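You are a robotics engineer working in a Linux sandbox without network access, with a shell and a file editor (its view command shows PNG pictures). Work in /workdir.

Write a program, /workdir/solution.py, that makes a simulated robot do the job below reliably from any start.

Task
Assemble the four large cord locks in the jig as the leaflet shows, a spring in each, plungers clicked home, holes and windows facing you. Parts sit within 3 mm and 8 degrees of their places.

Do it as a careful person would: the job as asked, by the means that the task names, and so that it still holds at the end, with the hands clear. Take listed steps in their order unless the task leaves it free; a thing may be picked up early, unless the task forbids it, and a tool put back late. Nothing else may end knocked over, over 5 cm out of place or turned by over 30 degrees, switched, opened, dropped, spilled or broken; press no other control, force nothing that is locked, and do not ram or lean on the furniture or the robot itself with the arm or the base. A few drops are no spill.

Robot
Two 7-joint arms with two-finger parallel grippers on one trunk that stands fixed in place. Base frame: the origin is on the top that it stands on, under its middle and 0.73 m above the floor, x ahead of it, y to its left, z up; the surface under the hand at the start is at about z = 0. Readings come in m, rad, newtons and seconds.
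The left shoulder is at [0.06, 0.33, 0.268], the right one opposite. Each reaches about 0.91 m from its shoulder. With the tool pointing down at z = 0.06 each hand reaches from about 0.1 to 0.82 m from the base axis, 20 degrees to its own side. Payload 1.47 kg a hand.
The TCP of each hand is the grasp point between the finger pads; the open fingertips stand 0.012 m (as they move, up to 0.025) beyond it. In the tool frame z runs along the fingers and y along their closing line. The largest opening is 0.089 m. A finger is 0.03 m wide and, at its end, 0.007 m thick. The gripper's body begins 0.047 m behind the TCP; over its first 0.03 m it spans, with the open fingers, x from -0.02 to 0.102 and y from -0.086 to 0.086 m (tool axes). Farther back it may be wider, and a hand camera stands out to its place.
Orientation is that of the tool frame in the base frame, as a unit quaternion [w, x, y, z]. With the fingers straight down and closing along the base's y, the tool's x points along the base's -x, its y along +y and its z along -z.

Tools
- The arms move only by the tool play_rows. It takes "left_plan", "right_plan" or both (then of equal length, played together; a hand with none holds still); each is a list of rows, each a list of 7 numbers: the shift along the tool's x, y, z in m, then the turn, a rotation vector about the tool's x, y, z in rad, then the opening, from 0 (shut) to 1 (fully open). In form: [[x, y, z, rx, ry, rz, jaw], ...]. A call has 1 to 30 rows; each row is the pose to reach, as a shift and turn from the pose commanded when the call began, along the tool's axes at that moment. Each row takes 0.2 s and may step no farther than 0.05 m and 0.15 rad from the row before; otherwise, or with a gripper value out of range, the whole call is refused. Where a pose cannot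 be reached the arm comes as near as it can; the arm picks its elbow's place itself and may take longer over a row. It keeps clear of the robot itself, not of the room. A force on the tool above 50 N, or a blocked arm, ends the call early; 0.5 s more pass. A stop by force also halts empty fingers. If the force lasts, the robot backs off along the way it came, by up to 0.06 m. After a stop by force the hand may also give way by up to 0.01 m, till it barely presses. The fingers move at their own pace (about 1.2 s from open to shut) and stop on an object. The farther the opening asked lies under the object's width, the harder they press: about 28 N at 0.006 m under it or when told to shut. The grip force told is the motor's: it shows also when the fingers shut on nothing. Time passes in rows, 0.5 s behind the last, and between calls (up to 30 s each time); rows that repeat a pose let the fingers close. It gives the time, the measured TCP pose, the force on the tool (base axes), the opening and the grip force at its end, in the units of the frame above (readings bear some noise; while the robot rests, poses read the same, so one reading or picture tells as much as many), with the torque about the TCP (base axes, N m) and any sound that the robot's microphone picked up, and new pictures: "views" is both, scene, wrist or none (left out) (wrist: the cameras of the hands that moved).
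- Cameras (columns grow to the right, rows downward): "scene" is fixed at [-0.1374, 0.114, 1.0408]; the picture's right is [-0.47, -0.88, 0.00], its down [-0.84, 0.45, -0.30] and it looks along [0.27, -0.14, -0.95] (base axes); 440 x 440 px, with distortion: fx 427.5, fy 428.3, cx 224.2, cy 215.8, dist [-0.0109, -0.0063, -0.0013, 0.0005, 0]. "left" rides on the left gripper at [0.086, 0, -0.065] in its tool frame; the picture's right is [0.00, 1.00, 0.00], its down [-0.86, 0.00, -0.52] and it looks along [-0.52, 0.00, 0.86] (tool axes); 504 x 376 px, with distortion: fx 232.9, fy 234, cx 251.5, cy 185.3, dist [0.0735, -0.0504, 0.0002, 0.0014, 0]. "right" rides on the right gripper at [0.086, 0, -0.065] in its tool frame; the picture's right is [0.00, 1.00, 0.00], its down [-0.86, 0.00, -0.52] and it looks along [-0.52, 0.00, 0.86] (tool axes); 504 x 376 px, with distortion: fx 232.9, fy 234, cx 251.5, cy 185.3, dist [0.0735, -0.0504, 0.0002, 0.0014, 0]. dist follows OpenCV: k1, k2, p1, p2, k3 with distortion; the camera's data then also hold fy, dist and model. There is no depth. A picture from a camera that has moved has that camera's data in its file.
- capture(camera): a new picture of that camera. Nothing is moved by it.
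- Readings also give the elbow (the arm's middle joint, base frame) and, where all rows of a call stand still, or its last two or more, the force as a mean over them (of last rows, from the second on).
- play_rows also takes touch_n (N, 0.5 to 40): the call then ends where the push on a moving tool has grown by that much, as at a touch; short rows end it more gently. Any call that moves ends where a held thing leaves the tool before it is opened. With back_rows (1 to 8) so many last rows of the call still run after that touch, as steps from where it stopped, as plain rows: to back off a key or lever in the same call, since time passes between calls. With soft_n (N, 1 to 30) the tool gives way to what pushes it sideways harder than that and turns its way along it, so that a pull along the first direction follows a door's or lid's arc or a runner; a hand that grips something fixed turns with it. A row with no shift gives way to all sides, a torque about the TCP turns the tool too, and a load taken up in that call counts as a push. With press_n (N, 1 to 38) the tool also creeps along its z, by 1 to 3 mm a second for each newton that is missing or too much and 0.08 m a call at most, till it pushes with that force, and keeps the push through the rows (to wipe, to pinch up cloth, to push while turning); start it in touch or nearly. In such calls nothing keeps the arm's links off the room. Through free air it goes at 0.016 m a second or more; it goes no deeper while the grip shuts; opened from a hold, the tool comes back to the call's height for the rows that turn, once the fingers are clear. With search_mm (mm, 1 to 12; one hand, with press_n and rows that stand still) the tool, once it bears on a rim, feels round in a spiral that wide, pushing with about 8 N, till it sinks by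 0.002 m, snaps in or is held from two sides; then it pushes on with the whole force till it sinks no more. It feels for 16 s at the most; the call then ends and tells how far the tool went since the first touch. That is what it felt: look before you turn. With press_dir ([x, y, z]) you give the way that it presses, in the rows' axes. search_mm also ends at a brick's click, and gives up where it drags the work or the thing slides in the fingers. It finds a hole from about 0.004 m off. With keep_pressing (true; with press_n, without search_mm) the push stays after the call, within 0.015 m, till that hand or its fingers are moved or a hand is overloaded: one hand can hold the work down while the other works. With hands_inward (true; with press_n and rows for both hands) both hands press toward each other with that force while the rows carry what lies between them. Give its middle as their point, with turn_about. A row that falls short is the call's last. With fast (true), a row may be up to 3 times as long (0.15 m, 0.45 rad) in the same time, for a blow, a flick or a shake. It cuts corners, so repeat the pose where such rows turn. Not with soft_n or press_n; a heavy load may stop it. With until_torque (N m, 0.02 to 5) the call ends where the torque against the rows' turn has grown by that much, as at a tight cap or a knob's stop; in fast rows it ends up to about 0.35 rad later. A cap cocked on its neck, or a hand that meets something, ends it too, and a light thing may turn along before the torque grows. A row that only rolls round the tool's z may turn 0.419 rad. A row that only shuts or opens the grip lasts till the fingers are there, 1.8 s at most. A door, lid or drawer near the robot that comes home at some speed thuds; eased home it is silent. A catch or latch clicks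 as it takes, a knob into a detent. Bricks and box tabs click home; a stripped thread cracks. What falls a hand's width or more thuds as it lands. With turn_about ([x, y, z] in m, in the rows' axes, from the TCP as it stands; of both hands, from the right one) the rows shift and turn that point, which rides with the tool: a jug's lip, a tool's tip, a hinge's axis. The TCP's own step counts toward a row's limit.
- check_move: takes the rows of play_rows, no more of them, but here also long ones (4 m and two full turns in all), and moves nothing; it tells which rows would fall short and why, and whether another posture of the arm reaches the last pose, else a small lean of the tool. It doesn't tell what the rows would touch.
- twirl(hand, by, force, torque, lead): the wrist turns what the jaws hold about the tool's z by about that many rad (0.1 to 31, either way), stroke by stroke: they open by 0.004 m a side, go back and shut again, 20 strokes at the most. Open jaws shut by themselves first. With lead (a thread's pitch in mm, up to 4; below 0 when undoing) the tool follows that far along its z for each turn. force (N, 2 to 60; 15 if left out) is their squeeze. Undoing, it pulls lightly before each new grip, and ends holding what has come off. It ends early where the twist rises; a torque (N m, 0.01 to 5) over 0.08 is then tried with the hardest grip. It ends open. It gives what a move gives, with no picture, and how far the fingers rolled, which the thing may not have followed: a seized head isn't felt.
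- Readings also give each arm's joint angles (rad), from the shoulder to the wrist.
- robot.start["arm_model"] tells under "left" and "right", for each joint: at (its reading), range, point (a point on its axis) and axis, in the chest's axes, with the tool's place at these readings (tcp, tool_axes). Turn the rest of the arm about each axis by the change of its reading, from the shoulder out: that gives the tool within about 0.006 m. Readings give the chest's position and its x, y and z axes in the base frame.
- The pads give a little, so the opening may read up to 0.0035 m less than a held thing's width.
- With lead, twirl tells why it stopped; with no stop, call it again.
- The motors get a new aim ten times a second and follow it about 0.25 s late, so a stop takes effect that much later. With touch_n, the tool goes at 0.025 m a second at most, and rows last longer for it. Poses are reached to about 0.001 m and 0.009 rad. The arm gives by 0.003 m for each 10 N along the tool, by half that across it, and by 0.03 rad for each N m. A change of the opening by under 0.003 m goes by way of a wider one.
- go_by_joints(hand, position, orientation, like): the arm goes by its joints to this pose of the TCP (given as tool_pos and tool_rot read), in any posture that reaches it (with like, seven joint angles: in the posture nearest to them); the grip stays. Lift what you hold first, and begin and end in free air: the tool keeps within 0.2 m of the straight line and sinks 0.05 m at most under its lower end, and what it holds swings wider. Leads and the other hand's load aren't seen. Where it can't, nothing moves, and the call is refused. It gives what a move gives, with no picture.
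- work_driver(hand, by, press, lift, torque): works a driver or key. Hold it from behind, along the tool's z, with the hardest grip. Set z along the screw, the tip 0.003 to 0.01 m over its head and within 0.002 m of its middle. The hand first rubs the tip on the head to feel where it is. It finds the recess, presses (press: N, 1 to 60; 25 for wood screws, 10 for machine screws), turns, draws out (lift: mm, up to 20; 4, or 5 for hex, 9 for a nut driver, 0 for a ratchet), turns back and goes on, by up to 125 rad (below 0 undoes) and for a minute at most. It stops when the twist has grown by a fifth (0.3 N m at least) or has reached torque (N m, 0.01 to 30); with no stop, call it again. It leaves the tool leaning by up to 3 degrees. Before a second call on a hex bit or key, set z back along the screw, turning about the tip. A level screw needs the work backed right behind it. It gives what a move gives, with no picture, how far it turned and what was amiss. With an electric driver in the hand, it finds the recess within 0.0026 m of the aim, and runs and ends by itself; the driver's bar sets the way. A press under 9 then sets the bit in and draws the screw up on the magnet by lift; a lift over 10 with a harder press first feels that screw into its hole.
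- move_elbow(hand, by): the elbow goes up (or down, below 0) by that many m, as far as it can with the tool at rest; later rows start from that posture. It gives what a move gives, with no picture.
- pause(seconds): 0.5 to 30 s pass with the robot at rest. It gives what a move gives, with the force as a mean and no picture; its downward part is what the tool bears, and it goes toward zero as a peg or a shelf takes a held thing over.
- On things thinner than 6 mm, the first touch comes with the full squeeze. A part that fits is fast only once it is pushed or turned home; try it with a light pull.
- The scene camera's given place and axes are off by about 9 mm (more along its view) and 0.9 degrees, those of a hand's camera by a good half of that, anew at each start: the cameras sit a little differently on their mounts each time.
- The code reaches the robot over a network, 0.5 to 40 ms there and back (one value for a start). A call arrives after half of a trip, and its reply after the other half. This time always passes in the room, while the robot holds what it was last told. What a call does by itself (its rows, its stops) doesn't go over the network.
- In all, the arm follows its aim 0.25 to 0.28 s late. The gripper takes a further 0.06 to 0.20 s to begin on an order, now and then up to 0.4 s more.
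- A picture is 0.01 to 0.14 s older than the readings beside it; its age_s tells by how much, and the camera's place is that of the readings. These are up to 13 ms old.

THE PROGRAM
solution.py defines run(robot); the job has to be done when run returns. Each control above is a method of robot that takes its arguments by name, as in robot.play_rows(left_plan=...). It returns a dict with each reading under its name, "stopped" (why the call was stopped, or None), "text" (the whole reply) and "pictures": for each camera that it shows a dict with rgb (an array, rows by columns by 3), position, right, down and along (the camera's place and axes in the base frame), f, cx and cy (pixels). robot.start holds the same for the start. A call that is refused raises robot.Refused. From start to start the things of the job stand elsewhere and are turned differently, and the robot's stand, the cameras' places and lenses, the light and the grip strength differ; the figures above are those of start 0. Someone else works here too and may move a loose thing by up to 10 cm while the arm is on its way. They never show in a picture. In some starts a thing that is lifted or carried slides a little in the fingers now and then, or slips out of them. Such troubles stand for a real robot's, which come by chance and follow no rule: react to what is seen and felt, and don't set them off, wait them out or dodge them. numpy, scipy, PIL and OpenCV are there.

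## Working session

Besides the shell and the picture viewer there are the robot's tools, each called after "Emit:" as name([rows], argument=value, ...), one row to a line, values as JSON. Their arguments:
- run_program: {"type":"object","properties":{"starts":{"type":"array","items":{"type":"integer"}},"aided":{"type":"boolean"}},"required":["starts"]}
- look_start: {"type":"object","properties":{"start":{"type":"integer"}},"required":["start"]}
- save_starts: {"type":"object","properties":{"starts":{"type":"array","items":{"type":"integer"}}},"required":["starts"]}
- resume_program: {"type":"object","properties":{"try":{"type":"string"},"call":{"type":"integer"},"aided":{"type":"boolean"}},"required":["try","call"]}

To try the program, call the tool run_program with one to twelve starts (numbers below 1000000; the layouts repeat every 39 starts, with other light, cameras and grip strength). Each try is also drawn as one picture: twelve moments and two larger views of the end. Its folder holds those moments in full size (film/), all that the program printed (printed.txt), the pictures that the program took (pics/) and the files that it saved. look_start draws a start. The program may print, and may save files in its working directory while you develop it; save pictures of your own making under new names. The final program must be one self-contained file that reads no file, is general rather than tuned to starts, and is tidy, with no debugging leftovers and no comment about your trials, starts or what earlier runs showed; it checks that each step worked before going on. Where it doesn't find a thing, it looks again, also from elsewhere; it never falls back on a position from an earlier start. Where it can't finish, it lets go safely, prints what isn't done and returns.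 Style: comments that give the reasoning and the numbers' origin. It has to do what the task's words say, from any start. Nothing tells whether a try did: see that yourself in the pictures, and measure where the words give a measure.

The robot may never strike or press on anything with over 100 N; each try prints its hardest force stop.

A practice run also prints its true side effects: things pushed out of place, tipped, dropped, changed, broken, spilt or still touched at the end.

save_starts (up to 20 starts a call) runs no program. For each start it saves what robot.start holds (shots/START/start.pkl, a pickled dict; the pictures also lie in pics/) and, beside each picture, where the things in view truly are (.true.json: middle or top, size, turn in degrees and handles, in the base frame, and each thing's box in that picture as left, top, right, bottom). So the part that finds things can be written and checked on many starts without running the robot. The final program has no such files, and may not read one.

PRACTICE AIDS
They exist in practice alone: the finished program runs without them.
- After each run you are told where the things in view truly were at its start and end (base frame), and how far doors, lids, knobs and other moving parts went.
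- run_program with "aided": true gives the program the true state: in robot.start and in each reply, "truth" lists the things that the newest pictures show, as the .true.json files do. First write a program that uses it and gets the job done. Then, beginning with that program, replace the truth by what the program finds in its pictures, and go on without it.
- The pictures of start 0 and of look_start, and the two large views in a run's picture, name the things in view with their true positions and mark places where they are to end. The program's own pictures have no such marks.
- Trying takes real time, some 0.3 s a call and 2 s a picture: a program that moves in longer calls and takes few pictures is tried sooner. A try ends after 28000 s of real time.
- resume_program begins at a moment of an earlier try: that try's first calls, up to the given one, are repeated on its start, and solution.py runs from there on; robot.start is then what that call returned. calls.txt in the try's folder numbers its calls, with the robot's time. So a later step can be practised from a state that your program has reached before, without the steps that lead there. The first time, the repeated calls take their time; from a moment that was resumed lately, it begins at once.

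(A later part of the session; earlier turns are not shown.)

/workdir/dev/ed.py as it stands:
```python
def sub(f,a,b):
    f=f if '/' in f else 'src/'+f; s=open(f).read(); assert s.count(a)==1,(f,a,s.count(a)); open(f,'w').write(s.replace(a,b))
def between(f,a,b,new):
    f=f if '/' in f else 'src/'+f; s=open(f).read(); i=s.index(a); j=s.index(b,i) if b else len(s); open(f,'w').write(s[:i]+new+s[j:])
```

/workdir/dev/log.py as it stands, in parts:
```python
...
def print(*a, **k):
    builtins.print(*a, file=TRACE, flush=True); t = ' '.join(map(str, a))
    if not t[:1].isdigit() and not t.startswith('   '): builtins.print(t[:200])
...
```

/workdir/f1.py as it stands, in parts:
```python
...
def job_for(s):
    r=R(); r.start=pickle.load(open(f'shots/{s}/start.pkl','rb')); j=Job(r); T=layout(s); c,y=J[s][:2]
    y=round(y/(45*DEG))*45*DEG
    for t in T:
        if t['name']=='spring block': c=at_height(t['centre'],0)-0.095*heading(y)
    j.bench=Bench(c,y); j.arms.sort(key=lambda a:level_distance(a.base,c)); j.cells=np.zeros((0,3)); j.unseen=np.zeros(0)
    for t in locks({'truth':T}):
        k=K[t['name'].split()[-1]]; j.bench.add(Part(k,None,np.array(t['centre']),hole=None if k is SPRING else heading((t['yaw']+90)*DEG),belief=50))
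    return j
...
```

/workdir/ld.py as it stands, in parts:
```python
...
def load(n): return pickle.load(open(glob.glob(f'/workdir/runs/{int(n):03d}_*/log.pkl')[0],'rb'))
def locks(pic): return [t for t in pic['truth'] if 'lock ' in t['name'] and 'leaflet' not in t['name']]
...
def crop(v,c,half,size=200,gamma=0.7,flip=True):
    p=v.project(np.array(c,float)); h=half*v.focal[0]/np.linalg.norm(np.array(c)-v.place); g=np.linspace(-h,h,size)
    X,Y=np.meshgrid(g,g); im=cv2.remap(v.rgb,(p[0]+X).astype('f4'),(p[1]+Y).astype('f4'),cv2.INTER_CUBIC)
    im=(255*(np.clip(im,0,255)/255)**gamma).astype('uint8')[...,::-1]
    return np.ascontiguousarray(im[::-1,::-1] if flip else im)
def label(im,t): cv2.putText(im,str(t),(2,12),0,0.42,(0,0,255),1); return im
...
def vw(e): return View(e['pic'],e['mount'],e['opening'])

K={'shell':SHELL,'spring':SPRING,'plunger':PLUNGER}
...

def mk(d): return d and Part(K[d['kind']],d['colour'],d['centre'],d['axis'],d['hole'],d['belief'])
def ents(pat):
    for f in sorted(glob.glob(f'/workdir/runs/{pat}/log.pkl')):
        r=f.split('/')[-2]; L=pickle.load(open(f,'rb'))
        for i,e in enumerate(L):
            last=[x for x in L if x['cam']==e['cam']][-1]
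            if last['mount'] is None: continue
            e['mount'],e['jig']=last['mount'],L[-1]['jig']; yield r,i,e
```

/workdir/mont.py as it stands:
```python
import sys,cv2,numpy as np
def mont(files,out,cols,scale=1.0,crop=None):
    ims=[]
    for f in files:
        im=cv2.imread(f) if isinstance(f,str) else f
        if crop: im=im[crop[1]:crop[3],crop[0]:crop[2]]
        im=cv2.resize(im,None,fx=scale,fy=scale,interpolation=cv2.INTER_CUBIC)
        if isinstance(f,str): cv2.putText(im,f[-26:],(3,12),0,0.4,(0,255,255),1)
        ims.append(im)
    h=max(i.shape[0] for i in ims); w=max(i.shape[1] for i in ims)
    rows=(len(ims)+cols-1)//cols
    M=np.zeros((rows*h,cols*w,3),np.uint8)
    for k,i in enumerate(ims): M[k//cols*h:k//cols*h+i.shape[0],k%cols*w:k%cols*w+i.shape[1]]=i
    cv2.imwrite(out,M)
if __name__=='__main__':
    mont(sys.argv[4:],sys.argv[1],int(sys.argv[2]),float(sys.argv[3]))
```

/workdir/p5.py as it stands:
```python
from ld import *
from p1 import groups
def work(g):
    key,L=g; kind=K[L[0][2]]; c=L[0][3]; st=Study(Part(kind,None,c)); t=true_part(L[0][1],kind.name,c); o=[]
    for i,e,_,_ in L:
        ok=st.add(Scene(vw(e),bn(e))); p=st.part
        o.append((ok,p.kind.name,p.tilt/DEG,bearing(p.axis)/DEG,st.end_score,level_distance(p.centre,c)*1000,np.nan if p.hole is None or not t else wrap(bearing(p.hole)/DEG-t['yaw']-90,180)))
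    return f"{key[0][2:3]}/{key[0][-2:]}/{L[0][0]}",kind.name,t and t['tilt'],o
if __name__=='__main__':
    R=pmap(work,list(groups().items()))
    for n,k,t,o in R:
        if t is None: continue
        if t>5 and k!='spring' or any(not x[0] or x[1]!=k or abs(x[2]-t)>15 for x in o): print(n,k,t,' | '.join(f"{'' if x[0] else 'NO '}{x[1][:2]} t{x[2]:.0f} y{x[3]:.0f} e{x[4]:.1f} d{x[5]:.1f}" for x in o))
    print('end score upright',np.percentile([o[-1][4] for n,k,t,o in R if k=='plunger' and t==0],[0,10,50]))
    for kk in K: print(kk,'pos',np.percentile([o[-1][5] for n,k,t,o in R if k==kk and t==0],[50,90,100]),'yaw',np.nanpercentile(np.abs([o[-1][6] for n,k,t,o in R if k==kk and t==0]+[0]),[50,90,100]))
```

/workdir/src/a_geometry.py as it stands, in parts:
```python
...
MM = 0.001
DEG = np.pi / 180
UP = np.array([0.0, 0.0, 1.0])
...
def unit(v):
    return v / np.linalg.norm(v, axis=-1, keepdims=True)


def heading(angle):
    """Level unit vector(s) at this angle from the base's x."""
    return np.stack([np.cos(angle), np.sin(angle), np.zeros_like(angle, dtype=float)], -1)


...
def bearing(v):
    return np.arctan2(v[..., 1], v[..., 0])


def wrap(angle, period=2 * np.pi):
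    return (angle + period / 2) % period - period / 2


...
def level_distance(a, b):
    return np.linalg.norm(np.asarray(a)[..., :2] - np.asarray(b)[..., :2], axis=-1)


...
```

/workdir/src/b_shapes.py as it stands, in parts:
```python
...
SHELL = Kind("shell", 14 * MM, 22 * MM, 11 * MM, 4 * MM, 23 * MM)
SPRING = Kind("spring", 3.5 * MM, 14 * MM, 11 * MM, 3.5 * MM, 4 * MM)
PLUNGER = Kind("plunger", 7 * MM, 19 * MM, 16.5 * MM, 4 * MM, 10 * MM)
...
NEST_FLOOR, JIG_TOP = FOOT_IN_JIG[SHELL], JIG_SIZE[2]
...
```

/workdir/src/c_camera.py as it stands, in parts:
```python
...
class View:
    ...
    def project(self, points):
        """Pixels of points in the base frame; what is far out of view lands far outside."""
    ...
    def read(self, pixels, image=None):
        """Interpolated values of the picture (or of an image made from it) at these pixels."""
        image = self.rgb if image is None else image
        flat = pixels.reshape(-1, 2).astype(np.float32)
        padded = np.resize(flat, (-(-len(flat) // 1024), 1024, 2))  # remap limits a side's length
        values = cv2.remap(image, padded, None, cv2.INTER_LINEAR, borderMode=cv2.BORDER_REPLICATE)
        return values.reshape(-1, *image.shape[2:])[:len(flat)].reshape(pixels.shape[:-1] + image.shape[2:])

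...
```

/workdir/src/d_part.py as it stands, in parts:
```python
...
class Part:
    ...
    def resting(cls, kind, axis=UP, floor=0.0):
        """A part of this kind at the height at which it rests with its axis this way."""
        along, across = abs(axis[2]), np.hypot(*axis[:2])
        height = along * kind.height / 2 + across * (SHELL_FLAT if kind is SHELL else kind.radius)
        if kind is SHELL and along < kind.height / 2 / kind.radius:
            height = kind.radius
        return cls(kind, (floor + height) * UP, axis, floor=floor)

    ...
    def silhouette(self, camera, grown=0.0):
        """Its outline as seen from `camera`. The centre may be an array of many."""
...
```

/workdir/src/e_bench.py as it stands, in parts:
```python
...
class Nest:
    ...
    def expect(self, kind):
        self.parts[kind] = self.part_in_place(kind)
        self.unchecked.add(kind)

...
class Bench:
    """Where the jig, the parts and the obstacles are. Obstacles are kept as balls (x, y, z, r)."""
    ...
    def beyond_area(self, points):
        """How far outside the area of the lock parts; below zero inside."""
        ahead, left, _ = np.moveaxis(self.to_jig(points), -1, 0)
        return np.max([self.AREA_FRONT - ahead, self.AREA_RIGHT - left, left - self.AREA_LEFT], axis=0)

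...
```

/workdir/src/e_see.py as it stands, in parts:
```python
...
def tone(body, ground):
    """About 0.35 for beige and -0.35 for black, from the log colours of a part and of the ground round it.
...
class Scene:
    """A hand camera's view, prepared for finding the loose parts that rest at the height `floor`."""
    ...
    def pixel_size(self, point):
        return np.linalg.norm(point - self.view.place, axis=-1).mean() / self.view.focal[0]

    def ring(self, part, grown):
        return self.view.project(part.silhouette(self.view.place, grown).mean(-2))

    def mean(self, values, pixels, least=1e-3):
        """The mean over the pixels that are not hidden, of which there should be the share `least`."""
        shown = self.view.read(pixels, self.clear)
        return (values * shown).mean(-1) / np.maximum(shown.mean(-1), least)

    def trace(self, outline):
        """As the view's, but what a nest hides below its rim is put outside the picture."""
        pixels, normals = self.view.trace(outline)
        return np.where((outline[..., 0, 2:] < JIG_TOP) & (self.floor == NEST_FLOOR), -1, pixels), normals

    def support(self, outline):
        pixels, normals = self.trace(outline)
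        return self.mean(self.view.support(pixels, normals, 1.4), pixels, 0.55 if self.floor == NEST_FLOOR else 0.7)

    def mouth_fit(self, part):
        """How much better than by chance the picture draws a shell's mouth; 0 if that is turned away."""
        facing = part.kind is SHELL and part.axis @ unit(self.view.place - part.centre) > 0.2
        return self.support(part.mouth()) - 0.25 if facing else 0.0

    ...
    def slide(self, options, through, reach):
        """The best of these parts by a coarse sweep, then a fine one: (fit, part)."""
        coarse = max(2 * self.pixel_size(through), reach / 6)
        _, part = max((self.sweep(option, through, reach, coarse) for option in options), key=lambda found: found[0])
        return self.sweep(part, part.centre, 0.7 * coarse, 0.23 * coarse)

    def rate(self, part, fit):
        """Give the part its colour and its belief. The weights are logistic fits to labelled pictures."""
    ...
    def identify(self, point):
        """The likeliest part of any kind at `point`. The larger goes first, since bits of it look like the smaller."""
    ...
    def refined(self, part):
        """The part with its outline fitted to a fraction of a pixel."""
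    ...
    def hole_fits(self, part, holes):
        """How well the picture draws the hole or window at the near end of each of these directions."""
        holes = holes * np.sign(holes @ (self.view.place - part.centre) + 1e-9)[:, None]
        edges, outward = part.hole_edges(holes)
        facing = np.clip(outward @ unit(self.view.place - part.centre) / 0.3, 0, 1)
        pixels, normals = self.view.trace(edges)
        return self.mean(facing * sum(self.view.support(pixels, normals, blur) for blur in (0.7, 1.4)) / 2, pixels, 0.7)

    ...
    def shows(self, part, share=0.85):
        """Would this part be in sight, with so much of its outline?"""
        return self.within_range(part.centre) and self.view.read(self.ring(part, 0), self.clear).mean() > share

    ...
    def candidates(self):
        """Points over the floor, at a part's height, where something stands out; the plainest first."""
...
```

```bash
cd /workdir; python - <<'E'
import sys; sys.path.insert(0,'dev')
from ed import *
sub('./ld.py',"Part(K[d['kind']],d['colour'],d['centre'],d['axis'],d['hole'],d['belief'])","Part(K[d['kind']],d['centre'],d['axis'],d['hole'],d['belief'],tone=1 if d['colour']=='beige' else -1)")
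sub('./f1.py',"Part(k,None,np","Part(k,np")
sub('./p5.py',"Part(kind,None,c)","Part(kind,c)")
E
awk '/^6[6-9] |^7[0-9] |^8[0-2] /{p=1} /^83 /{exit} p' runs/020_start63/trace.txt | grep -v update_map | cut -c1-220 | grep -E "add|#|bring_over|feel_for"
cat > cr.py <<'E'
# cr.py RUN x y z half i1 i2 ...
from ld import *
run=sys.argv[1]; c=np.array(list(map(float,sys.argv[2:5]))); half=float(sys.argv[5]); ids=list(map(int,sys.argv[6:])); ims=[]
for r,i,e in ents(run):
    if i in ids: ims.append(label(crop(vw(e),c,half,240),i))
cv2.imwrite(os.environ.get('O','v/a.png'),np.hstack(ims))
E
O=v/b.png python cr.py 020_start66 0.392 0.261 0.011 0.035 138 139 140; grep -n "blsh(477\|seen black shell \[47" -B3 runs/020_start63/trace.txt | grep '#'
```

```text
     #22 shell [0.478, 0.412, 0.011] y-62 t0 
       add seen black shell [477.5 412.8  11. ] b13.4 -> black shell [478.2 412.9  11. ] b50.0 y-61.6 hs0.46 es0.00
     #23 shell [0.478, 0.412, 0.011] y-62 t0 
       add seen black shell [476.6 412.8  11. ] b8.1 -> black shell [476.9 412.2  11. ] b50.0 y27.9 hs0.32 es0.00
     #24 shell [0.478, 0.412, 0.011] y-62 t0 
       add seen black shell [476.5 412.9  11. ] b9.8 -> black shell [476.7 412.3  11. ] b50.0 y81.2 hs0.36 es0.00
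73 [329+2.8] take_turn/fetch/pick/take_up/feel_for/straight t201 l 5 [476. 415.  32.] [118.   -0.2] o 0.036 g 0.2 F [0.2, -0.6, -0.6] 
77 [339+9.6] take_turn/put_shell/bring_over t209 l 18 [313.9 347.2  61.8] [126.7   0.2] o 0.0268 g 13.6 F [-0.7, 0.4, -0.1] 
     #25 shell [0.316, 0.345, 0.041] y-53 t0 tool[ 3.  -1.1 20.7] held[ 2.6  0.  21.2]
78 [349+2.3] take_turn/put_shell/feel_for/straight t210 l 3 [313.3 346.9  49.3] [126.7   0.2] o 0.0268 g 13.9 F [0.5, -0.4, -0.7] 
     #26 shell [0.315, 0.344, 0.026] y-53 t0 
       add seen black shell [312.7 344.1  26. ] b10.2 -> black shell [312.5 344.   26. ] b50.0 y-51.3 hs0.66 es0.00
     #27 shell [0.315, 0.344, 0.026] y-53 t0 
     #28 shell [0.315, 0.344, 0.026] y-53 t0 
     #29 shell [0.315, 0.344, 0.026] y-53 t0 
     #30 shell [0.315, 0.344, 0.026] y-53 t0 
     #31 shell [0.315, 0.344, 0.026] y-53 t0 
     #32 shell [0.315, 0.344, 0.026] y-53 t0 
     #33 shell [0.315, 0.344, 0.026] y-53 t0 
     #34 shell [0.315, 0.344, 0.026] y-53 t0 
     #35 shell [0.315, 0.344, 0.026] y-53 t0 
       add seen black shell [313.3 344.1  26. ] b11.1 -> black shell [313.2 344.1  26. ] b50.0 y-52.5 hs0.70 es0.00
     #36 shell [0.315, 0.344, 0.026] y-53 t0 
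       add seen black shell [312.6 344.1  26. ] b11.2 -> black shell [312.6 344.   26. ] b50.0 y-51.9 hs0.65 es0.00
     #37 shell [0.315, 0.344, 0.026] y-53 t0 
       add seen black shell [312.6 344.1  26. ] b10.5 -> black shell [312.7 343.9  26. ] b50.0 y-51.5 hs0.79 es0.00
     #38 shell [0.315, 0.344, 0.026] y-53 t0 
       add seen black shell [312.6 344.1  26. ] b10.8 -> black shell [312.7 343.9  26. ] b50.0 y-51.7 hs0.68 es0.00
     #39 shell [0.315, 0.344, 0.026] y-53 t0 
       add seen black shell [312.6 344.3  26. ] b11.0 -> black shell [312.6 344.   26. ] b50.0 y-50.7 hs0.67 es0.00
     #40 shell [0.315, 0.344, 0.026] y-53 t0 
       add seen black shell [312.3 343.9  26. ] b10.6 -> black shell [312.4 343.8  26. ] b50.0 y-51.1 hs0.61 es0.00
     #41 shell [0.165, 0.561, 0.011] y-87 t0 
       add seen beige shell [164.2 560.6  11. ] b10.6 -> beige shell [164.1 560.3  11. ] b50.0 y-87.9 hs0.76 es0.00
     #42 shell [0.165, 0.561, 0.011] y-87 t0 
       add seen beige shell [163.3 561.4  11. ] b10.1 -> beige shell [164.5 561.2  11. ] b50.0 y-88.1 hs0.76 es0.00
126 [512+2.3] take_turn/fetch/pick/take_up/feel_for/straight t324 l 5 [165.6 560.8  31.5] [-178.1    0.1] o 0.036 g 0.1 F [0.0, -0.5, 0.3] 
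129 [520+2.4] take_turn/put_shell/bring_over/raise_elbow move_elbow  [[-0.029, 0.2548, 0.5436], [-0.0722, -0.3256, 0.5332]] t: 328.4 left_tool_pos: [0.1652, 0.5611, 0.0925] left_tool_rot: [-0.001, 1.0, 0.017, -0.001] lef
131 [523+10.4] take_turn/put_shell/bring_over t334 l 24 [314.7 294.7  60.8] [-179.8    0. ] o 0.0268 g 13.3 F [0.7, -0.3, -1.0] 
     #43 shell [0.315, 0.294, 0.041] y-89 t0 tool[ 0.3  0.2 19.8] held[-0.2  0.  20.5]
132 [533+2.0] take_turn/put_shell/feel_for/straight t335 l 3 [315.  295.2  49.7] [-179.8    0. ] o 0.0268 g 13.4 F [0.0, -0.2, 0.0] 
     #44 shell [0.315, 0.295, 0.026] y-90 t0; plunger [0.275, 0.287, 0.01] y-44 t0 
       add seen beige shell [313.6 295.2  26. ] b11.1 -> beige shell [313.9 295.1  26. ] b50.0 y89.6 hs0.67 es0.00
     #45 spring [0.214, 0.35, 0.007] y84 t0 
       add seen steel spring [212.8 350.2   7. ] b5.1 -> steel spring [212.6 350.2   7. ] b50.0 hs0.00 es0.00
     #46 spring [0.214, 0.35, 0.007] y84 t0 
       add seen steel spring [213.5 350.7   7. ] b5.7 -> steel spring [213.1 350.    7. ] b50.0 hs0.00 es0.00
     #47 spring [0.214, 0.35, 0.007] y84 t0 
       add seen steel spring [212.7 350.    7. ] b2.7 -> steel spring [212.9 350.2   7. ] b50.0 hs0.00 es0.00
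143 [573+2.7] take_turn/fetch/move_into_open/pick/take_up/feel_for/straight t361 l 6 [218.4 353.6  30.8] [-150.1   15.1] o 0.0152 g 0.1 F [0.9, -0.5, 0.4] 
148 [589+5.8] take_turn/fetch/move_into_open/set_down/feel_for/straight t373 l 14 [241.6 511.2  30.5] [-169.9   15.2] o 0.0069 g 24.7 F [0.4, 0.0, -0.4] {'stopped': 'stopped in row 14 (left hand): the force on the tool c
     #48 spring [0.403, 0.254, 0.007] y-41 t0 
       add seen steel spring [403.  253.7   7. ] b5.7 -> steel spring [402.9 253.6   7. ] b50.0 hs0.00 es0.00
     #49 spring [0.403, 0.254, 0.007] y-41 t0 
       add seen steel spring [403.7 252.4   7. ] b5.4 -> steel spring [402.7 253.1   7. ] b50.0 hs0.00 es0.00
     #50 spring [0.403, 0.254, 0.007] y-41 t0 
       add seen steel spring [403.5 253.    7. ] b3.7 -> steel spring [403.  253.2   7. ] b50.0 hs0.00 es0.00
157 [631+3.1] take_turn/fetch/pick/take_up/feel_for/straight t398 l 6 [403.7 253.3  32.1] [149.8  -0.4] o 0.0149 g 0.1 F [0.0, 0.6, -0.2] 
161 [640+9.9] take_turn/_put_spring/bring_over t408 l 26 [315.1 444.6  76.3] [-180.    -0.2] o 0.007 g 26.2 F [-0.2, -0.6, 0.0] 
     #51 shell [0.315, 0.446, 0.026] y-89 t0 tool[ 0.  -1.5 50.3]; spring [0.315, 0.445, 0.051] y-31 t0 tool[ 0.1 -0.6 25.3] held[-0.2  0.  25. ]
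163 [654+1.6] take_turn/_put_spring/feel_for/straight t411 l 2 [325.6 440.9  63.7] [159.9  27.6] o 0.007 g 25.6 F [-0.5, -0.1, 1.0] 
     #52 spring [0.236, 0.51, 0.007] y63 t0 
       add seen steel spring [235.7 509.8   7. ] b5.3 -> steel spring [235.5 509.8   7. ] b50.0 hs0.00 es0.00
     #53 spring [0.236, 0.51, 0.007] y63 t0 
       add seen steel spring [235.6 510.2   7. ] b5.9 -> steel spring [235.5 509.9   7. ] b50.0 hs0.00 es0.00
     #54 spring [0.236, 0.51, 0.007] y63 t0 
       add seen steel spring [235.5 510.9   7. ] b3.2 -> steel spring [235.5 510.1   7. ] b50.0 hs0.00 es0.00
172 [686+2.5] take_turn/fetch/pick/take_up/feel_for/straight t434 l 5 [236.  510.   33.1] [-89.8   0.5] o 0.0146 g 0.1 F [0.6, -0.5, -0.2] 
176 [694+9.8] take_turn/_put_spring/bring_over t444 l 27 [314.6 394.8  76.8] [179.9  -0.2] o 0.0069 g 26.8 F [-0.4, 0.5, 0.6] 
     #55 spring [0.315, 0.395, 0.051] y-27 t1 tool[ 1.  -0.4 26. ]; shell [0.315, 0.395, 0.026] y89 t0 tool[ 0.9 -0.4 51. ] held[ 0.1  0.  25.6]
178 [709+1.6] take_turn/_put_spring/feel_for/straight t448 l 2 [320.8 404.9  64.5] [-119.8   27.8] o 0.0069 g 27.0 F [0.5, 0.2, -0.3] 
     #56 spring [0.309, 0.602, 0.007] y11 t0 
       add seen steel spring [308.7 601.6   7. ] b5.8 -> steel spring [308.7 601.8   7. ] b50.0 hs0.00 es0.00
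     #57 spring [0.309, 0.602, 0.007] y11 t0 
       add seen steel spring [308.6 601.6   7. ] b4.6 -> steel spring [308.6 601.5   7. ] b50.0 hs0.00 es0.00
     #58 spring [0.309, 0.602, 0.007] y11 t0 
       add seen steel spring [308.2 601.4   7. ] b6.5 -> steel spring [308.4 601.5   7. ] b50.0 hs0.00 es0.00
187 [741+2.8] take_turn/fetch/pick/take_up/feel_for/straight t471 l 5 [309.2 601.4  32.3] [-30.    0.3] o 0.0147 g 0.0 F [0.7, -0.7, 0.1] 
191 [750+6.8] take_turn/_put_spring/bring_over t478 l 18 [351.1 392.2  93.7] [-126.1   -0.1] o 0.0069 g 26.3 F [-0.1, -0.1, 0.6] 
192 [757+7.7] take_turn/_put_spring/bring_over t482 l 17 [313.4 294.6  76.6] [180.   -0.5] o 0.0069 g 25.8 F [0.6, -0.6, -0.7] 
     #59 shell [0.315, 0.295, 0.026] y-90 t0 tool[ 1.3 -0.6 50.6]; spring [0.314, 0.295, 0.051] y40 t1 tool[ 0.5 -0.5 25.6] held[ 0.1  0.  25.2]
194 [769+1.8] take_turn/_put_spring/feel_for/straight t486 l 2 [324.8 301.2  64.2] [-151.    27.8] o 0.0069 g 26.4 F [0.3, -0.1, -0.2] 
90-     #22 shell [0.478, 0.412, 0.011] y-62 t0 
94-     #23 shell [0.478, 0.412, 0.011] y-62 t0 
98-     #24 shell [0.478, 0.412, 0.011] y-62 t0 
```

```bash
cd /workdir; O=v/c.png python cr.py 020_start63 0.478 0.412 0.011 0.035 22 23 24; python -c "
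import cv2,numpy as np
cv2.imwrite('v/a.png',np.hstack([cv2.imread('v/c.png'),cv2.imread('v/b.png')]))"; grep -E "#(22|23|24) " -B1 runs/020_start63/trace.txt | grep '^[0-9]' | cut -c1-130;  grep -E "#(138|139|140) " -B1 runs/020_start66/trace.txt | grep '^[0-9]' | cut -c1-130
```

```text
67 [297+6.2] take_turn/fetch/find/study/go_close t185 l 24 [433.6 387.4  53.7] [30.1  0. ] o 0.058 g 0.1 F [-0.8, 0.3, -0.4] 
69 [312+7.5] take_turn/fetch/find/study/go_close t193 l 27 [462.7 440.7  51.3] [120.1  -0.2] o 0.058 g 0.0 F [-0.1, 0.2, 1.1] 
72 [325+3.1] take_turn/fetch/pick/hover t198 l 7 [476.8 415.5  54.3] [118.   -0.2] o 0.036 g 0.0 F [0.7, 0.5, 0.6] 
416 [1863+7.4] take_turn/fetch/find/study/go_close t1156 l 26 [402.5 292.4  58.5] [70.4 37.9] o 0.0579 g 0.0 F [0.0, 0.5, -0.5] 
418 [1875+7.6] take_turn/fetch/find/study/go_close t1164 l 28 [374.2 252.5  58.8] [161.5  25.3] o 0.0579 g 0.1 F [0.5, -0.5, 0.4] 
421 [1890+6.7] take_turn/fetch/pick/hover t1173 l 25 [390.2 259.2  55.6] [94.8  0.1] o 0.0357 g 0.0 F [-0.2, 0.1, -0.3] 
```

View /workdir/v/a.png

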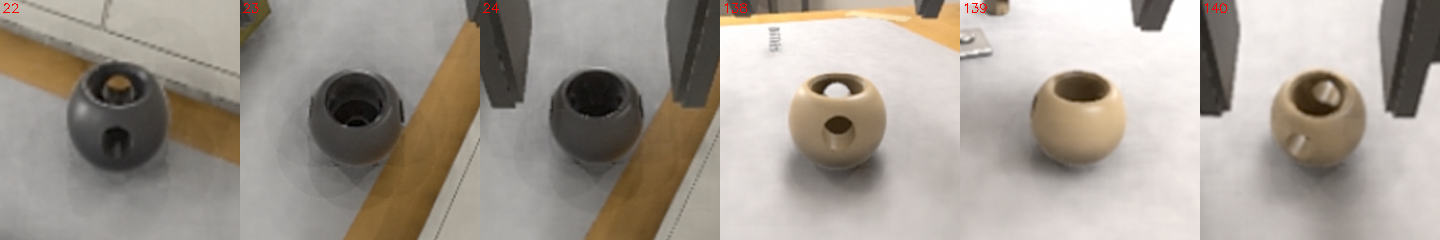

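```bash
cd /workdir; cat > d1.py <<'E'
from ld import *
c=np.array([0.392,0.261,0.011]); ims=[]
for r,i,e in ents('020_start66'):
    if i in (138,139,140):
        v=vw(e); b=Bench(*e['jig']); s=Scene(v,b); print(i,e['part']['centre'],e['part']['belief'],e['mount'])
        fit,p=s.slide([Part.resting(SHELL)],c,0.003); q=s.rate(p,fit); print('  at truth',fit,p.centre,q.belief,s.mouth_fit(p),np.percentile(v.read(np.concatenate([s.ring(p,-x*.014) for x in (.2,.4,.6)]),s.odd),25))
        q=s.identify(e['part']['centre']); print('  ident',q,q.centre,q.belief,s.fit(q))
        im=np.ascontiguousarray(cv2.resize(v.rgb,None,fx=3,fy=3,interpolation=cv2.INTER_CUBIC).clip(0,255).astype('u1')[...,::-1])
        for part,col in ((p,(0,255,0)),(q,(0,0,255))):
            for x in s.ring(part,0): cv2.circle(im,tuple((3*x+1).round().astype(int)),1,col,-1)
        x,y=(3*v.project(c)).astype(int); im=np.pad(im,((200,200),(200,200),(0,0))); ims.append(im[y:y+400,x:x+400])
cv2.imwrite('v/a.png',np.hstack(ims))
E
python d1.py
```

```text
138 [0.3907 0.2615 0.011 ] 71.0 [-0.0019 -0.0013 -0.0029 -0.0063  0.0016 -0.    ]
  at truth 0.6845684349896736 [0.3917 0.2621 0.011 ] 8.224793660978456 0.5035917594191612 0.14376639
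  ident beige shell [0.3854 0.2455 0.011 ] 2.0281933332002495 0.5170041527936726
139 [0.3859 0.2483 0.014 ] 2.0281933332002495 [-0.0019 -0.0013 -0.0029 -0.0063  0.0016 -0.    ]
  at truth 0.7124150502431627 [0.3905 0.2609 0.011 ] 7.633991360453518 0.49966216808715125 0.11399002
  ident beige shell [0.3902 0.261  0.011 ] 7.228447094303135 0.6969116032738266
140 [0.3901 0.2597 0.011 ] 50.0 [-0.0019 -0.0013 -0.0029 -0.0063  0.0016 -0.    ]
  at truth 0.696718983824064 [0.3915 0.2609 0.011 ] 6.9626937285760775 0.40330880809199077 0.12828098
  ident beige shell [0.3921 0.2446 0.011 ] -4.717407382090986 0.4737734483622334
```

View /workdir/v/a.png

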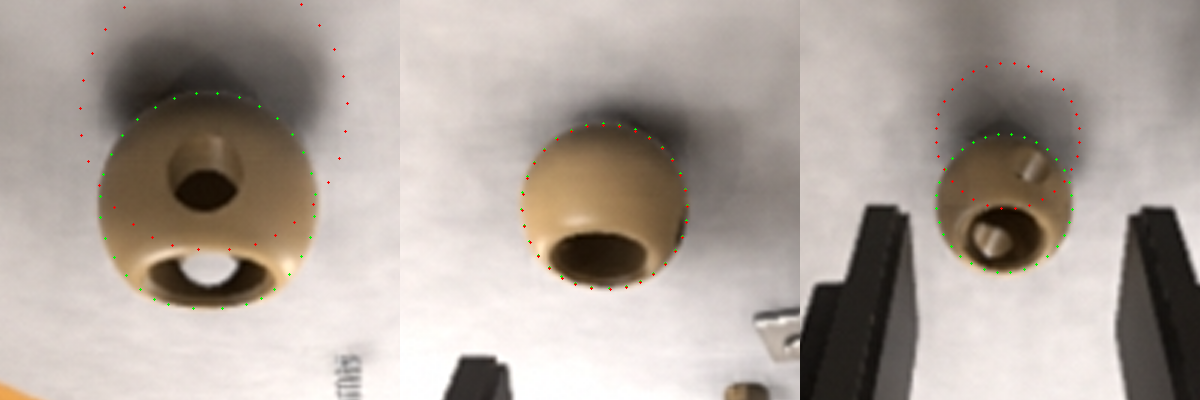

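```bash
cd /workdir; python - <<'E'
import sys; sys.path.insert(0,'dev')
from ed import *
sub('e_see.py',"coarse = max(2 * self.pixel_size(through), reach / 6)","coarse = 2.4 * self.pixel_size(through)  # an edge is about twice that wide")
E
cat > h1.py <<'E'
# close looks grouped by true part; caches hole scores
from ld import *
def work(run):
    out=[]; key=None
    for r,i,e in ents(run):
        if not e['part'] or e['held'] or not (e['tag'].endswith('go_close') or e['tag'].endswith('hover') or 'look_at' in e['tag']): continue
        p=mk(e['part']); T=[t for t in locks(e['pic']) if level_distance(t['centre'],p.centre)<0.012 and 'spring' not in t['name']]
        if len(T)!=1 or T[0]['tilt']>3: continue
        t=T[0]; kind=K[t['name'].split()[-1]]; c=np.array(t['centre']); floor=NEST_FLOOR if c[2]>0.02 else 0.0
        if floor and kind is not SHELL: continue
        v=vw(e); b=Bench(*e['jig']); s=Scene(v,b,floor)
        if not s.shows(Part(kind,c,floor=floor)): continue
        t0=time.time(); seen=s.identify(c+np.random.normal(0,.002,3)*[1,1,0]); t0=time.time()-t0
        _,q=s.slide([Part.resting(kind,UP,floor)],c,0.004); q=s.refined(q)
        out.append(dict(run=r,i=i,key=(r,kind.name,tuple(c)),kind=kind.name,floor=floor,yaw=t['yaw'],hover=e['tag'].endswith('hover'),dir=bearing(c-v.place)/DEG,elev=np.arcsin(unit(v.place-c)[2])/DEG,d=np.linalg.norm(v.place-c),
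          ok=seen.kind is kind and level_distance(seen.centre,c)<0.005,belief=seen.belief,tone=seen.tone,t=t0,scores=s.hole_fits(q,heading(np.arange(180)*DEG))))
    return out
if __name__=='__main__':
    import multiprocessing as mp
    runs=[r for r in sorted(os.listdir('runs')) if r[:3]>='017']
    cv2.setNumThreads(1)
    with mp.Pool(2) as p: R=sum(p.map(work,runs,chunksize=1),[])
    pickle.dump(R,open('holes.pkl','wb')); print(len(R),'bad',[(e['run'],e['i'],e['kind'],round(e['belief'],1)) for e in R if not e['ok'] or e['belief']<2],np.mean([e['t'] for e in R]))
E
time python h1.py
```

```text
366 bad [('018_start44', 28, 'shell', np.float64(-5.1)), ('020_start60', 32, 'plunger', np.float64(0.7)), ('020_start67', 30, 'shell', np.float64(5.1)), ('020_start67', 48, 'shell', np.float64(-1.4)), ('020_start67', 95, 'shell', np.float64(2.5)), ('020_start67', 140, 'shell', np.float64(0.2)), ('020_start67', 158, 'shell', np.float64(0.4)), ('020_start67', 159, 'shell', np.float64(2.0)), ('020_start67', 160, 'shell', np.float64(-2.4))] 0.2604378325040223
real	2m46.887s
user	4m55.985s
sys	0m18.167s
```

```bash
cd /workdir; cat > h2.py <<'E'
from ld import *
R=pickle.load(open('holes.pkl','rb')); G={}
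for e in R: G.setdefault(e['key'],[]).append(e)
yaws=np.arange(180)*DEG
def est(total):
    best=np.argmax(total); off=wrap(yaws-yaws[best],np.pi); crest=np.maximum(total-0.8*total[best],1e-9)*(np.abs(off)<12*DEG); return (yaws[best]+crest@off/crest.sum())/DEG
if __name__=='__main__':
    for kind in ('shell','plunger'):
        for name,f in (('sum',lambda s:s),('sq',lambda s:np.maximum(s,0)**2),('cube',lambda s:np.maximum(s,0)**3)):
            err=[abs(wrap(est(sum(f(e['scores']) for e in L[:3]))-L[0]['yaw']-90,180)) for k,L in G.items() if k[1]==kind]
            print(kind,name,len(err),np.percentile(err,[50,90,97,100]).round(1),(np.array(err)>5).sum())
        S=[(e['scores'].max(),abs(wrap(est(e['scores'])-e['yaw']-90,180))) for e in R if e['kind']==kind]; S=np.array(S)
        print('  single: wrong ones have score',np.sort(S[S[:,1]>6,0])[::-1][:12].round(2),'; right ones',np.percentile(S[S[:,1]<=6,0],[5,25,50]).round(2))
    for k,L in G.items():
        E=abs(wrap(est(sum(np.maximum(e['scores'],0)**2 for e in L[:3]))-L[0]['yaw']-90,180))
        if E>4: print(k[:2],round(E,1),[(e['i'],round(e['scores'].max(),2),int(wrap(est(e['scores'])-e['yaw']-90,180)),int(wrap(e['dir']-e['yaw']-90,180)),int(e['elev'])) for e in L[:3]])
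E
python h2.py | sed 's/np.float64//g'; python - <<'E'
from ld import *
ims=[]
for r,i,e in ents('020_start67'):
    if i in (30,48,95,140,158,159,160): ims.append(label(crop(vw(e),e['part']['centre'],.035,190),i))
cv2.imwrite('v/a.png',np.hstack(ims))
E
```

```text
shell sum 148 [ 0.7  2.1  3.2 52.6] 4
shell sq 148 [ 0.7  2.   3.1 52.2] 4
shell cube 148 [ 0.7  1.9  3.1 52. ] 3
  single: wrong ones have score [0.53 0.45 0.44 0.43 0.38 0.38 0.37 0.37 0.37 0.36 0.35 0.35] ; right ones [0.4  0.61 0.7 ]
plunger sum 63 [ 1.1  4.9 17.5 39. ] 6
plunger sq 63 [ 1.1  4.7 17.7 38. ] 6
plunger cube 63 [ 1.1  4.6 22.  37.6] 6
  single: wrong ones have score [0.41 0.39 0.39 0.36 0.34 0.34 0.33 0.33 0.32 0.31 0.31 0.31] ; right ones [0.24 0.42 0.54]
('017_start48', 'plunger') 14.9 [(64, (0.3), -14, 79, 29), (65, (0.47), 0, 20, 29), (66, (0.32), -21, -58, 28)]
('018_start42', 'plunger') 6.2 [(33, (0.39), -16, 78, 30), (34, (0.39), 42, -53, 31), (35, (0.72), -5, 26, 29)]
('018_start44', 'shell') 52.2 [(28, (0.29), -52, 38, 33)]
('019_start63', 'plunger') 4.8 [(54, (0.37), 4, 43, 33)]
('019_start63', 'plunger') 17.2 [(73, (0.31), 17, -78, 35)]
('020_start54', 'plunger') 20.7 [(41, (0.25), 19, 52, 33)]
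('020_start60', 'plunger') 4.6 [(31, (0.36), 4, 54, 34)]
('020_start63', 'shell') 39.8 [(22, (0.46), 0, 1, 38), (23, (0.45), -70, -86, 65), (24, (0.35), -37, 89, 54)]
('020_start65', 'shell') 14.7 [(14, (0.34), 15, -76, 29)]
('020_start65', 'plunger') 4.2 [(32, (0.37), -2, 16, 31)]
('020_start66', 'plunger') 13.3 [(35, (0.23), -13, 84, 31)]
('020_start66', 'plunger') 38.0 [(37, (0.31), 38, -58, 30)]
('020_start67', 'shell') 7.3 [(29, (0.53), 7, -7, 61), (30, (0.31), -9, 78, 31), (31, (0.34), -47, 76, 53)]
```

View /workdir/v/a.png

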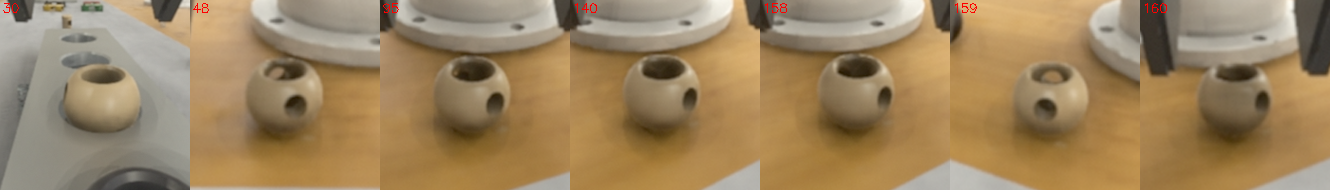

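```bash
cd /workdir; cat > b1.py <<'E'
# features of best(kind) at candidates and at true parts
from ld import *
def feats(s,part):
    v=s.view; inner=np.concatenate([s.ring(part,-x*part.kind.radius) for x in (0.2,0.4,0.6)]); outer=s.ring(part,5*MM)
    inner,outer=(px[v.read(px,s.clear)>0.5] for px in (inner,outer))
    body,ground=v.read(inner,v.logs),v.read(outer,v.logs); r,g,b=np.median(body,0); O=v.read(inner,s.odd)
    px,nm=s.trace(part.silhouette(v.place)); fine=s.mean(v.support(px,nm,0.7),px,0.7)
    return dict(fit=s.fit(part),fine=fine,odd=np.percentile(O,25),odd50=np.median(O),oout=np.median(v.read(outer,s.odd)),hue=abs(r-g-.55*(g-b)),mouth=max(s.mouth_fit(part),0),px=np.log(s.pixel_size(part.centre)/MM),tone=abs(tone(body,ground)),
      stripes=np.log(np.percentile(v.read(inner,s.grain),30)/np.percentile(v.read(outer,s.grain),70)),redder=np.clip(r-g-np.percentile(ground[:,0]-ground[:,1],20),-.08,.08),shade=abs(g-np.median(ground[:,1])+.3),belief=part.belief)
def work(run):
    out=[]; rng=np.random.default_rng(1)
    for r,i,e in ents(run):
        if e['held'] or rng.random()>(0.22 if 'somewhere' in e['tag'] else 0.3): continue
        v=vw(e); b=Bench(*e['jig']); T=locks(e['pic'])
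        for n in b.nests:
            for t in T:
                if level_distance(t['centre'],n.centre)<0.01: n.expect(K[t['name'].split()[-1]])
        s=Scene(v,b); done=set()
        for pt in s.candidates()[:12]:
            on=[k for k,t in enumerate(T) if np.linalg.norm(np.cross(np.array(t['centre'])-pt,unit(pt-v.place)))<K[t['name'].split()[-1]].radius+0.009]
            if on and on[0] in done: continue
            done|=set(on[:1]); tk=K[T[on[0]]['name'].split()[-1]] if on else None
            for kind in (SHELL,PLUNGER,SPRING):
                p=s.best(kind,pt,0.8*kind.radius+4*MM)
                if np.isfinite(p.belief) and s.shows(p) and b.beyond_area(p.centre)<0:
                    y=tk is kind and level_distance(p.centre,T[on[0]]['centre'])<0.007
                    if y or tk is not kind: out.append(dict(feats(s,p),run=r,i=i,kind=kind.name,y=y,on=tk and tk.name,crop=crop(v,p.centre,.022,48,0.8)))
                if tk is kind: break
    return out
if __name__=='__main__':
    import multiprocessing as mp
    runs=[r for r in sorted(os.listdir('runs')) if r[:3]>='018']
    cv2.setNumThreads(1)
    with mp.Pool(2) as p: R=sum(p.map(work,runs,chunksize=1),[])
    pickle.dump(R,open('bel.pkl','wb')); print(len(R))
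E
(time python b1.py) > b1.out 2>&1 &
grep -E "#29 " -B6 runs/020_start67/trace.txt | grep '^[0-9]' | cut -c1-200; python ev.py 020_start60 | cut -c1-420 | head -12;  python ev.py 020_start65 | cut -c1-420 | head -12
```

```text
87 [401+8.3] take_turn/put_shell/bring_over t238 l 16 [313.1 146.2  62.3] [-179.5   -0.2] o 0.0271 g 11.4 F [-0.4, -0.6, -0.1] 
88 [409+2.4] take_turn/put_shell/feel_for/straight t240 l 3 [312.7 145.7  50.3] [-179.5   -0.2] o 0.0271 g 10.9 F [0.6, -0.1, 0.0] 
89 [411+1.8] take_turn/put_shell/let_go/set_jaw t241 l 1 [313.  145.5  50.1] [-179.5   -0.2] o 0.036 g 0.1 F [-0.1, -0.1, -0.3] 
90 [413+1.9] take_turn/put_shell/let_go/lift t243 l 6 [313.8 144.5  80.6] [-179.5   -0.2] o 0.036 g 0.0 F [-0.4, -0.4, 0.8] 
92 [416+3.2] take_turn/check_shell/study_shell/study/go_close t245 l 7 [282.1 146.   61.3] [-180.    -0.2] o 0.0584 g 0.0 F [-0.5, -0.2, -0.7] 
P E E c blsh(327.6,420.2)b15.8 blsh(326.3,421.5)b7.2 18:GRIP(l326,421,31,-138,-0  o 0.027 g 10.9) 23:TAKE_TURN(l265,395,50,150,0)
 E c blsh(265.8,394.6)b11.9 c besh(277.6,517.6)b5.9 besh(278.7,517.1)b15.3 33:GRIP(l279,519,32,-124,6  o 0.0274 g 10.8) 38:TAKE_TURN(l267,345,51,-178,6)
 c besh(265.4,345.6)b11.2 c blsh(252.1,587.3)b-0.6 sl E sl E sl sl E sl E sl E sl sl E sl E sl sl E sl sl sl E sl E sl c c besh(414.7,622.1)b9.5 E E E c blpl(195.6,382.6)b7.1 c blpl(203.2,311.5)b11.1 c bepl(219.9,143.3)b9.8 c bepl(402.6,307.4)b0.7 c stsp(298.4,83.8)b4.8 c stsp(317.3,135.3)b5.3 c c stsp(374.7,507.6)b4.8 c NO c stsp(302.,295.7)b-2.9T c NO c NO E E c NO E E E P X E E c NO c NO X X X c blpl(195.7,382.9)b
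 c blsh(266.1,294.9)b14.1 c c besh(416.2,621.9)b8.3 c besh(414.4,623.4)b11.2 besh(414.6,623.1)b14.2 162:GRIP(l414,623,32,-48,0  o 0.0273 g 11.0) 168:TAKE_TURN(l266,244,50,-179,0)
 c besh(266.5,244.5)b9.8 c stsp(317.8,135.7)b5.3 c stsp(317.5,134.5)b4.5 stsp(317.8,135.3)b2.4 179:GRIP(l317,136,32,-90,-0  o 0.0069 g 9.1) 185:TAKE_TURN(l274,387,64,140,28)
 E 187:Setback: shell 1 cannot be looked into.
 E 188:Setback: shell 1 cannot be looked into.
 E 189:Setback: shell 1 cannot be looked into.
 E 190:Setback: shell 1 cannot be looked into.
 E 191:Setback: shell 1 cannot be looked into.
 E 192:Setback: shell 1 cannot be looked into.
 E 193:Setback: shell 1 cannot be looked into.
P E c blsh(250.8,518.4)b12.6 c blsh(252.5,521.4)b9.7 blsh(252.1,521.1)b13.6 21:GRIP(l251,523,32,-12,-0  o 0.0268 g 10.3) E 28:TAKE_TURN(l316,544,50,180,0)
 c blsh(315.1,543.9)b12.9 c blsh(316.8,542.2)b9.0 c besh(413.6,655.3)b10.3 besh(415.3,657.3)b5.0 39:GRIP(l412,658,31,-156,0  o 0.0272 g 10.9) 44:TAKE_TURN(l315,495,50,179,0)
 c besh(314.2,494.6)b10.1 c blpl(163.3,527.4)b3.9T sl E sl sl sl sl E sl sl sl E sl sl E sl sl sl sl sl E E c NO c besh(377.6,610.4)b2.0 E X c bepl(119.6,397.9)b9.7 E c bepl(359.2,191.8)b9.3 E c stsp(275.5,221.8)b5.2 E c bepl(300.2,170.)b13.4 E c blpl(351.3,375.9)b11.1 E c stsp(394.8,710.)b5.6 E c c stsp(439.3,167.4)b4.2 E c c NO E c NO E c c NO E c c NO E E c NO E c NO E c NO E c c c NO E c NO E c NO E c NO E E c c 
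 E sl E sl E sl E sl E sl sl E c besh(375.8,611.4)b1.5 c NO P X X X sr sr E X X X sr E X X X sr X X sr X X P P c stsp(196.6,295.8)b-0.3 E c bepl(359.,193.2)b11.5 c c stsp(331.6,584.4)b-1.7T c c NO c blpl(351.2,379.9)b0.5 c blpl(352.,379.3)b3.0 c stsp(335.6,351.7)b-2.9T c stsp(301.8,348.9)b-2.8T X X X X X c NO E c stsp(478.2,255.2)b-2.5T c c NO c NO c NO c NO c NO
```

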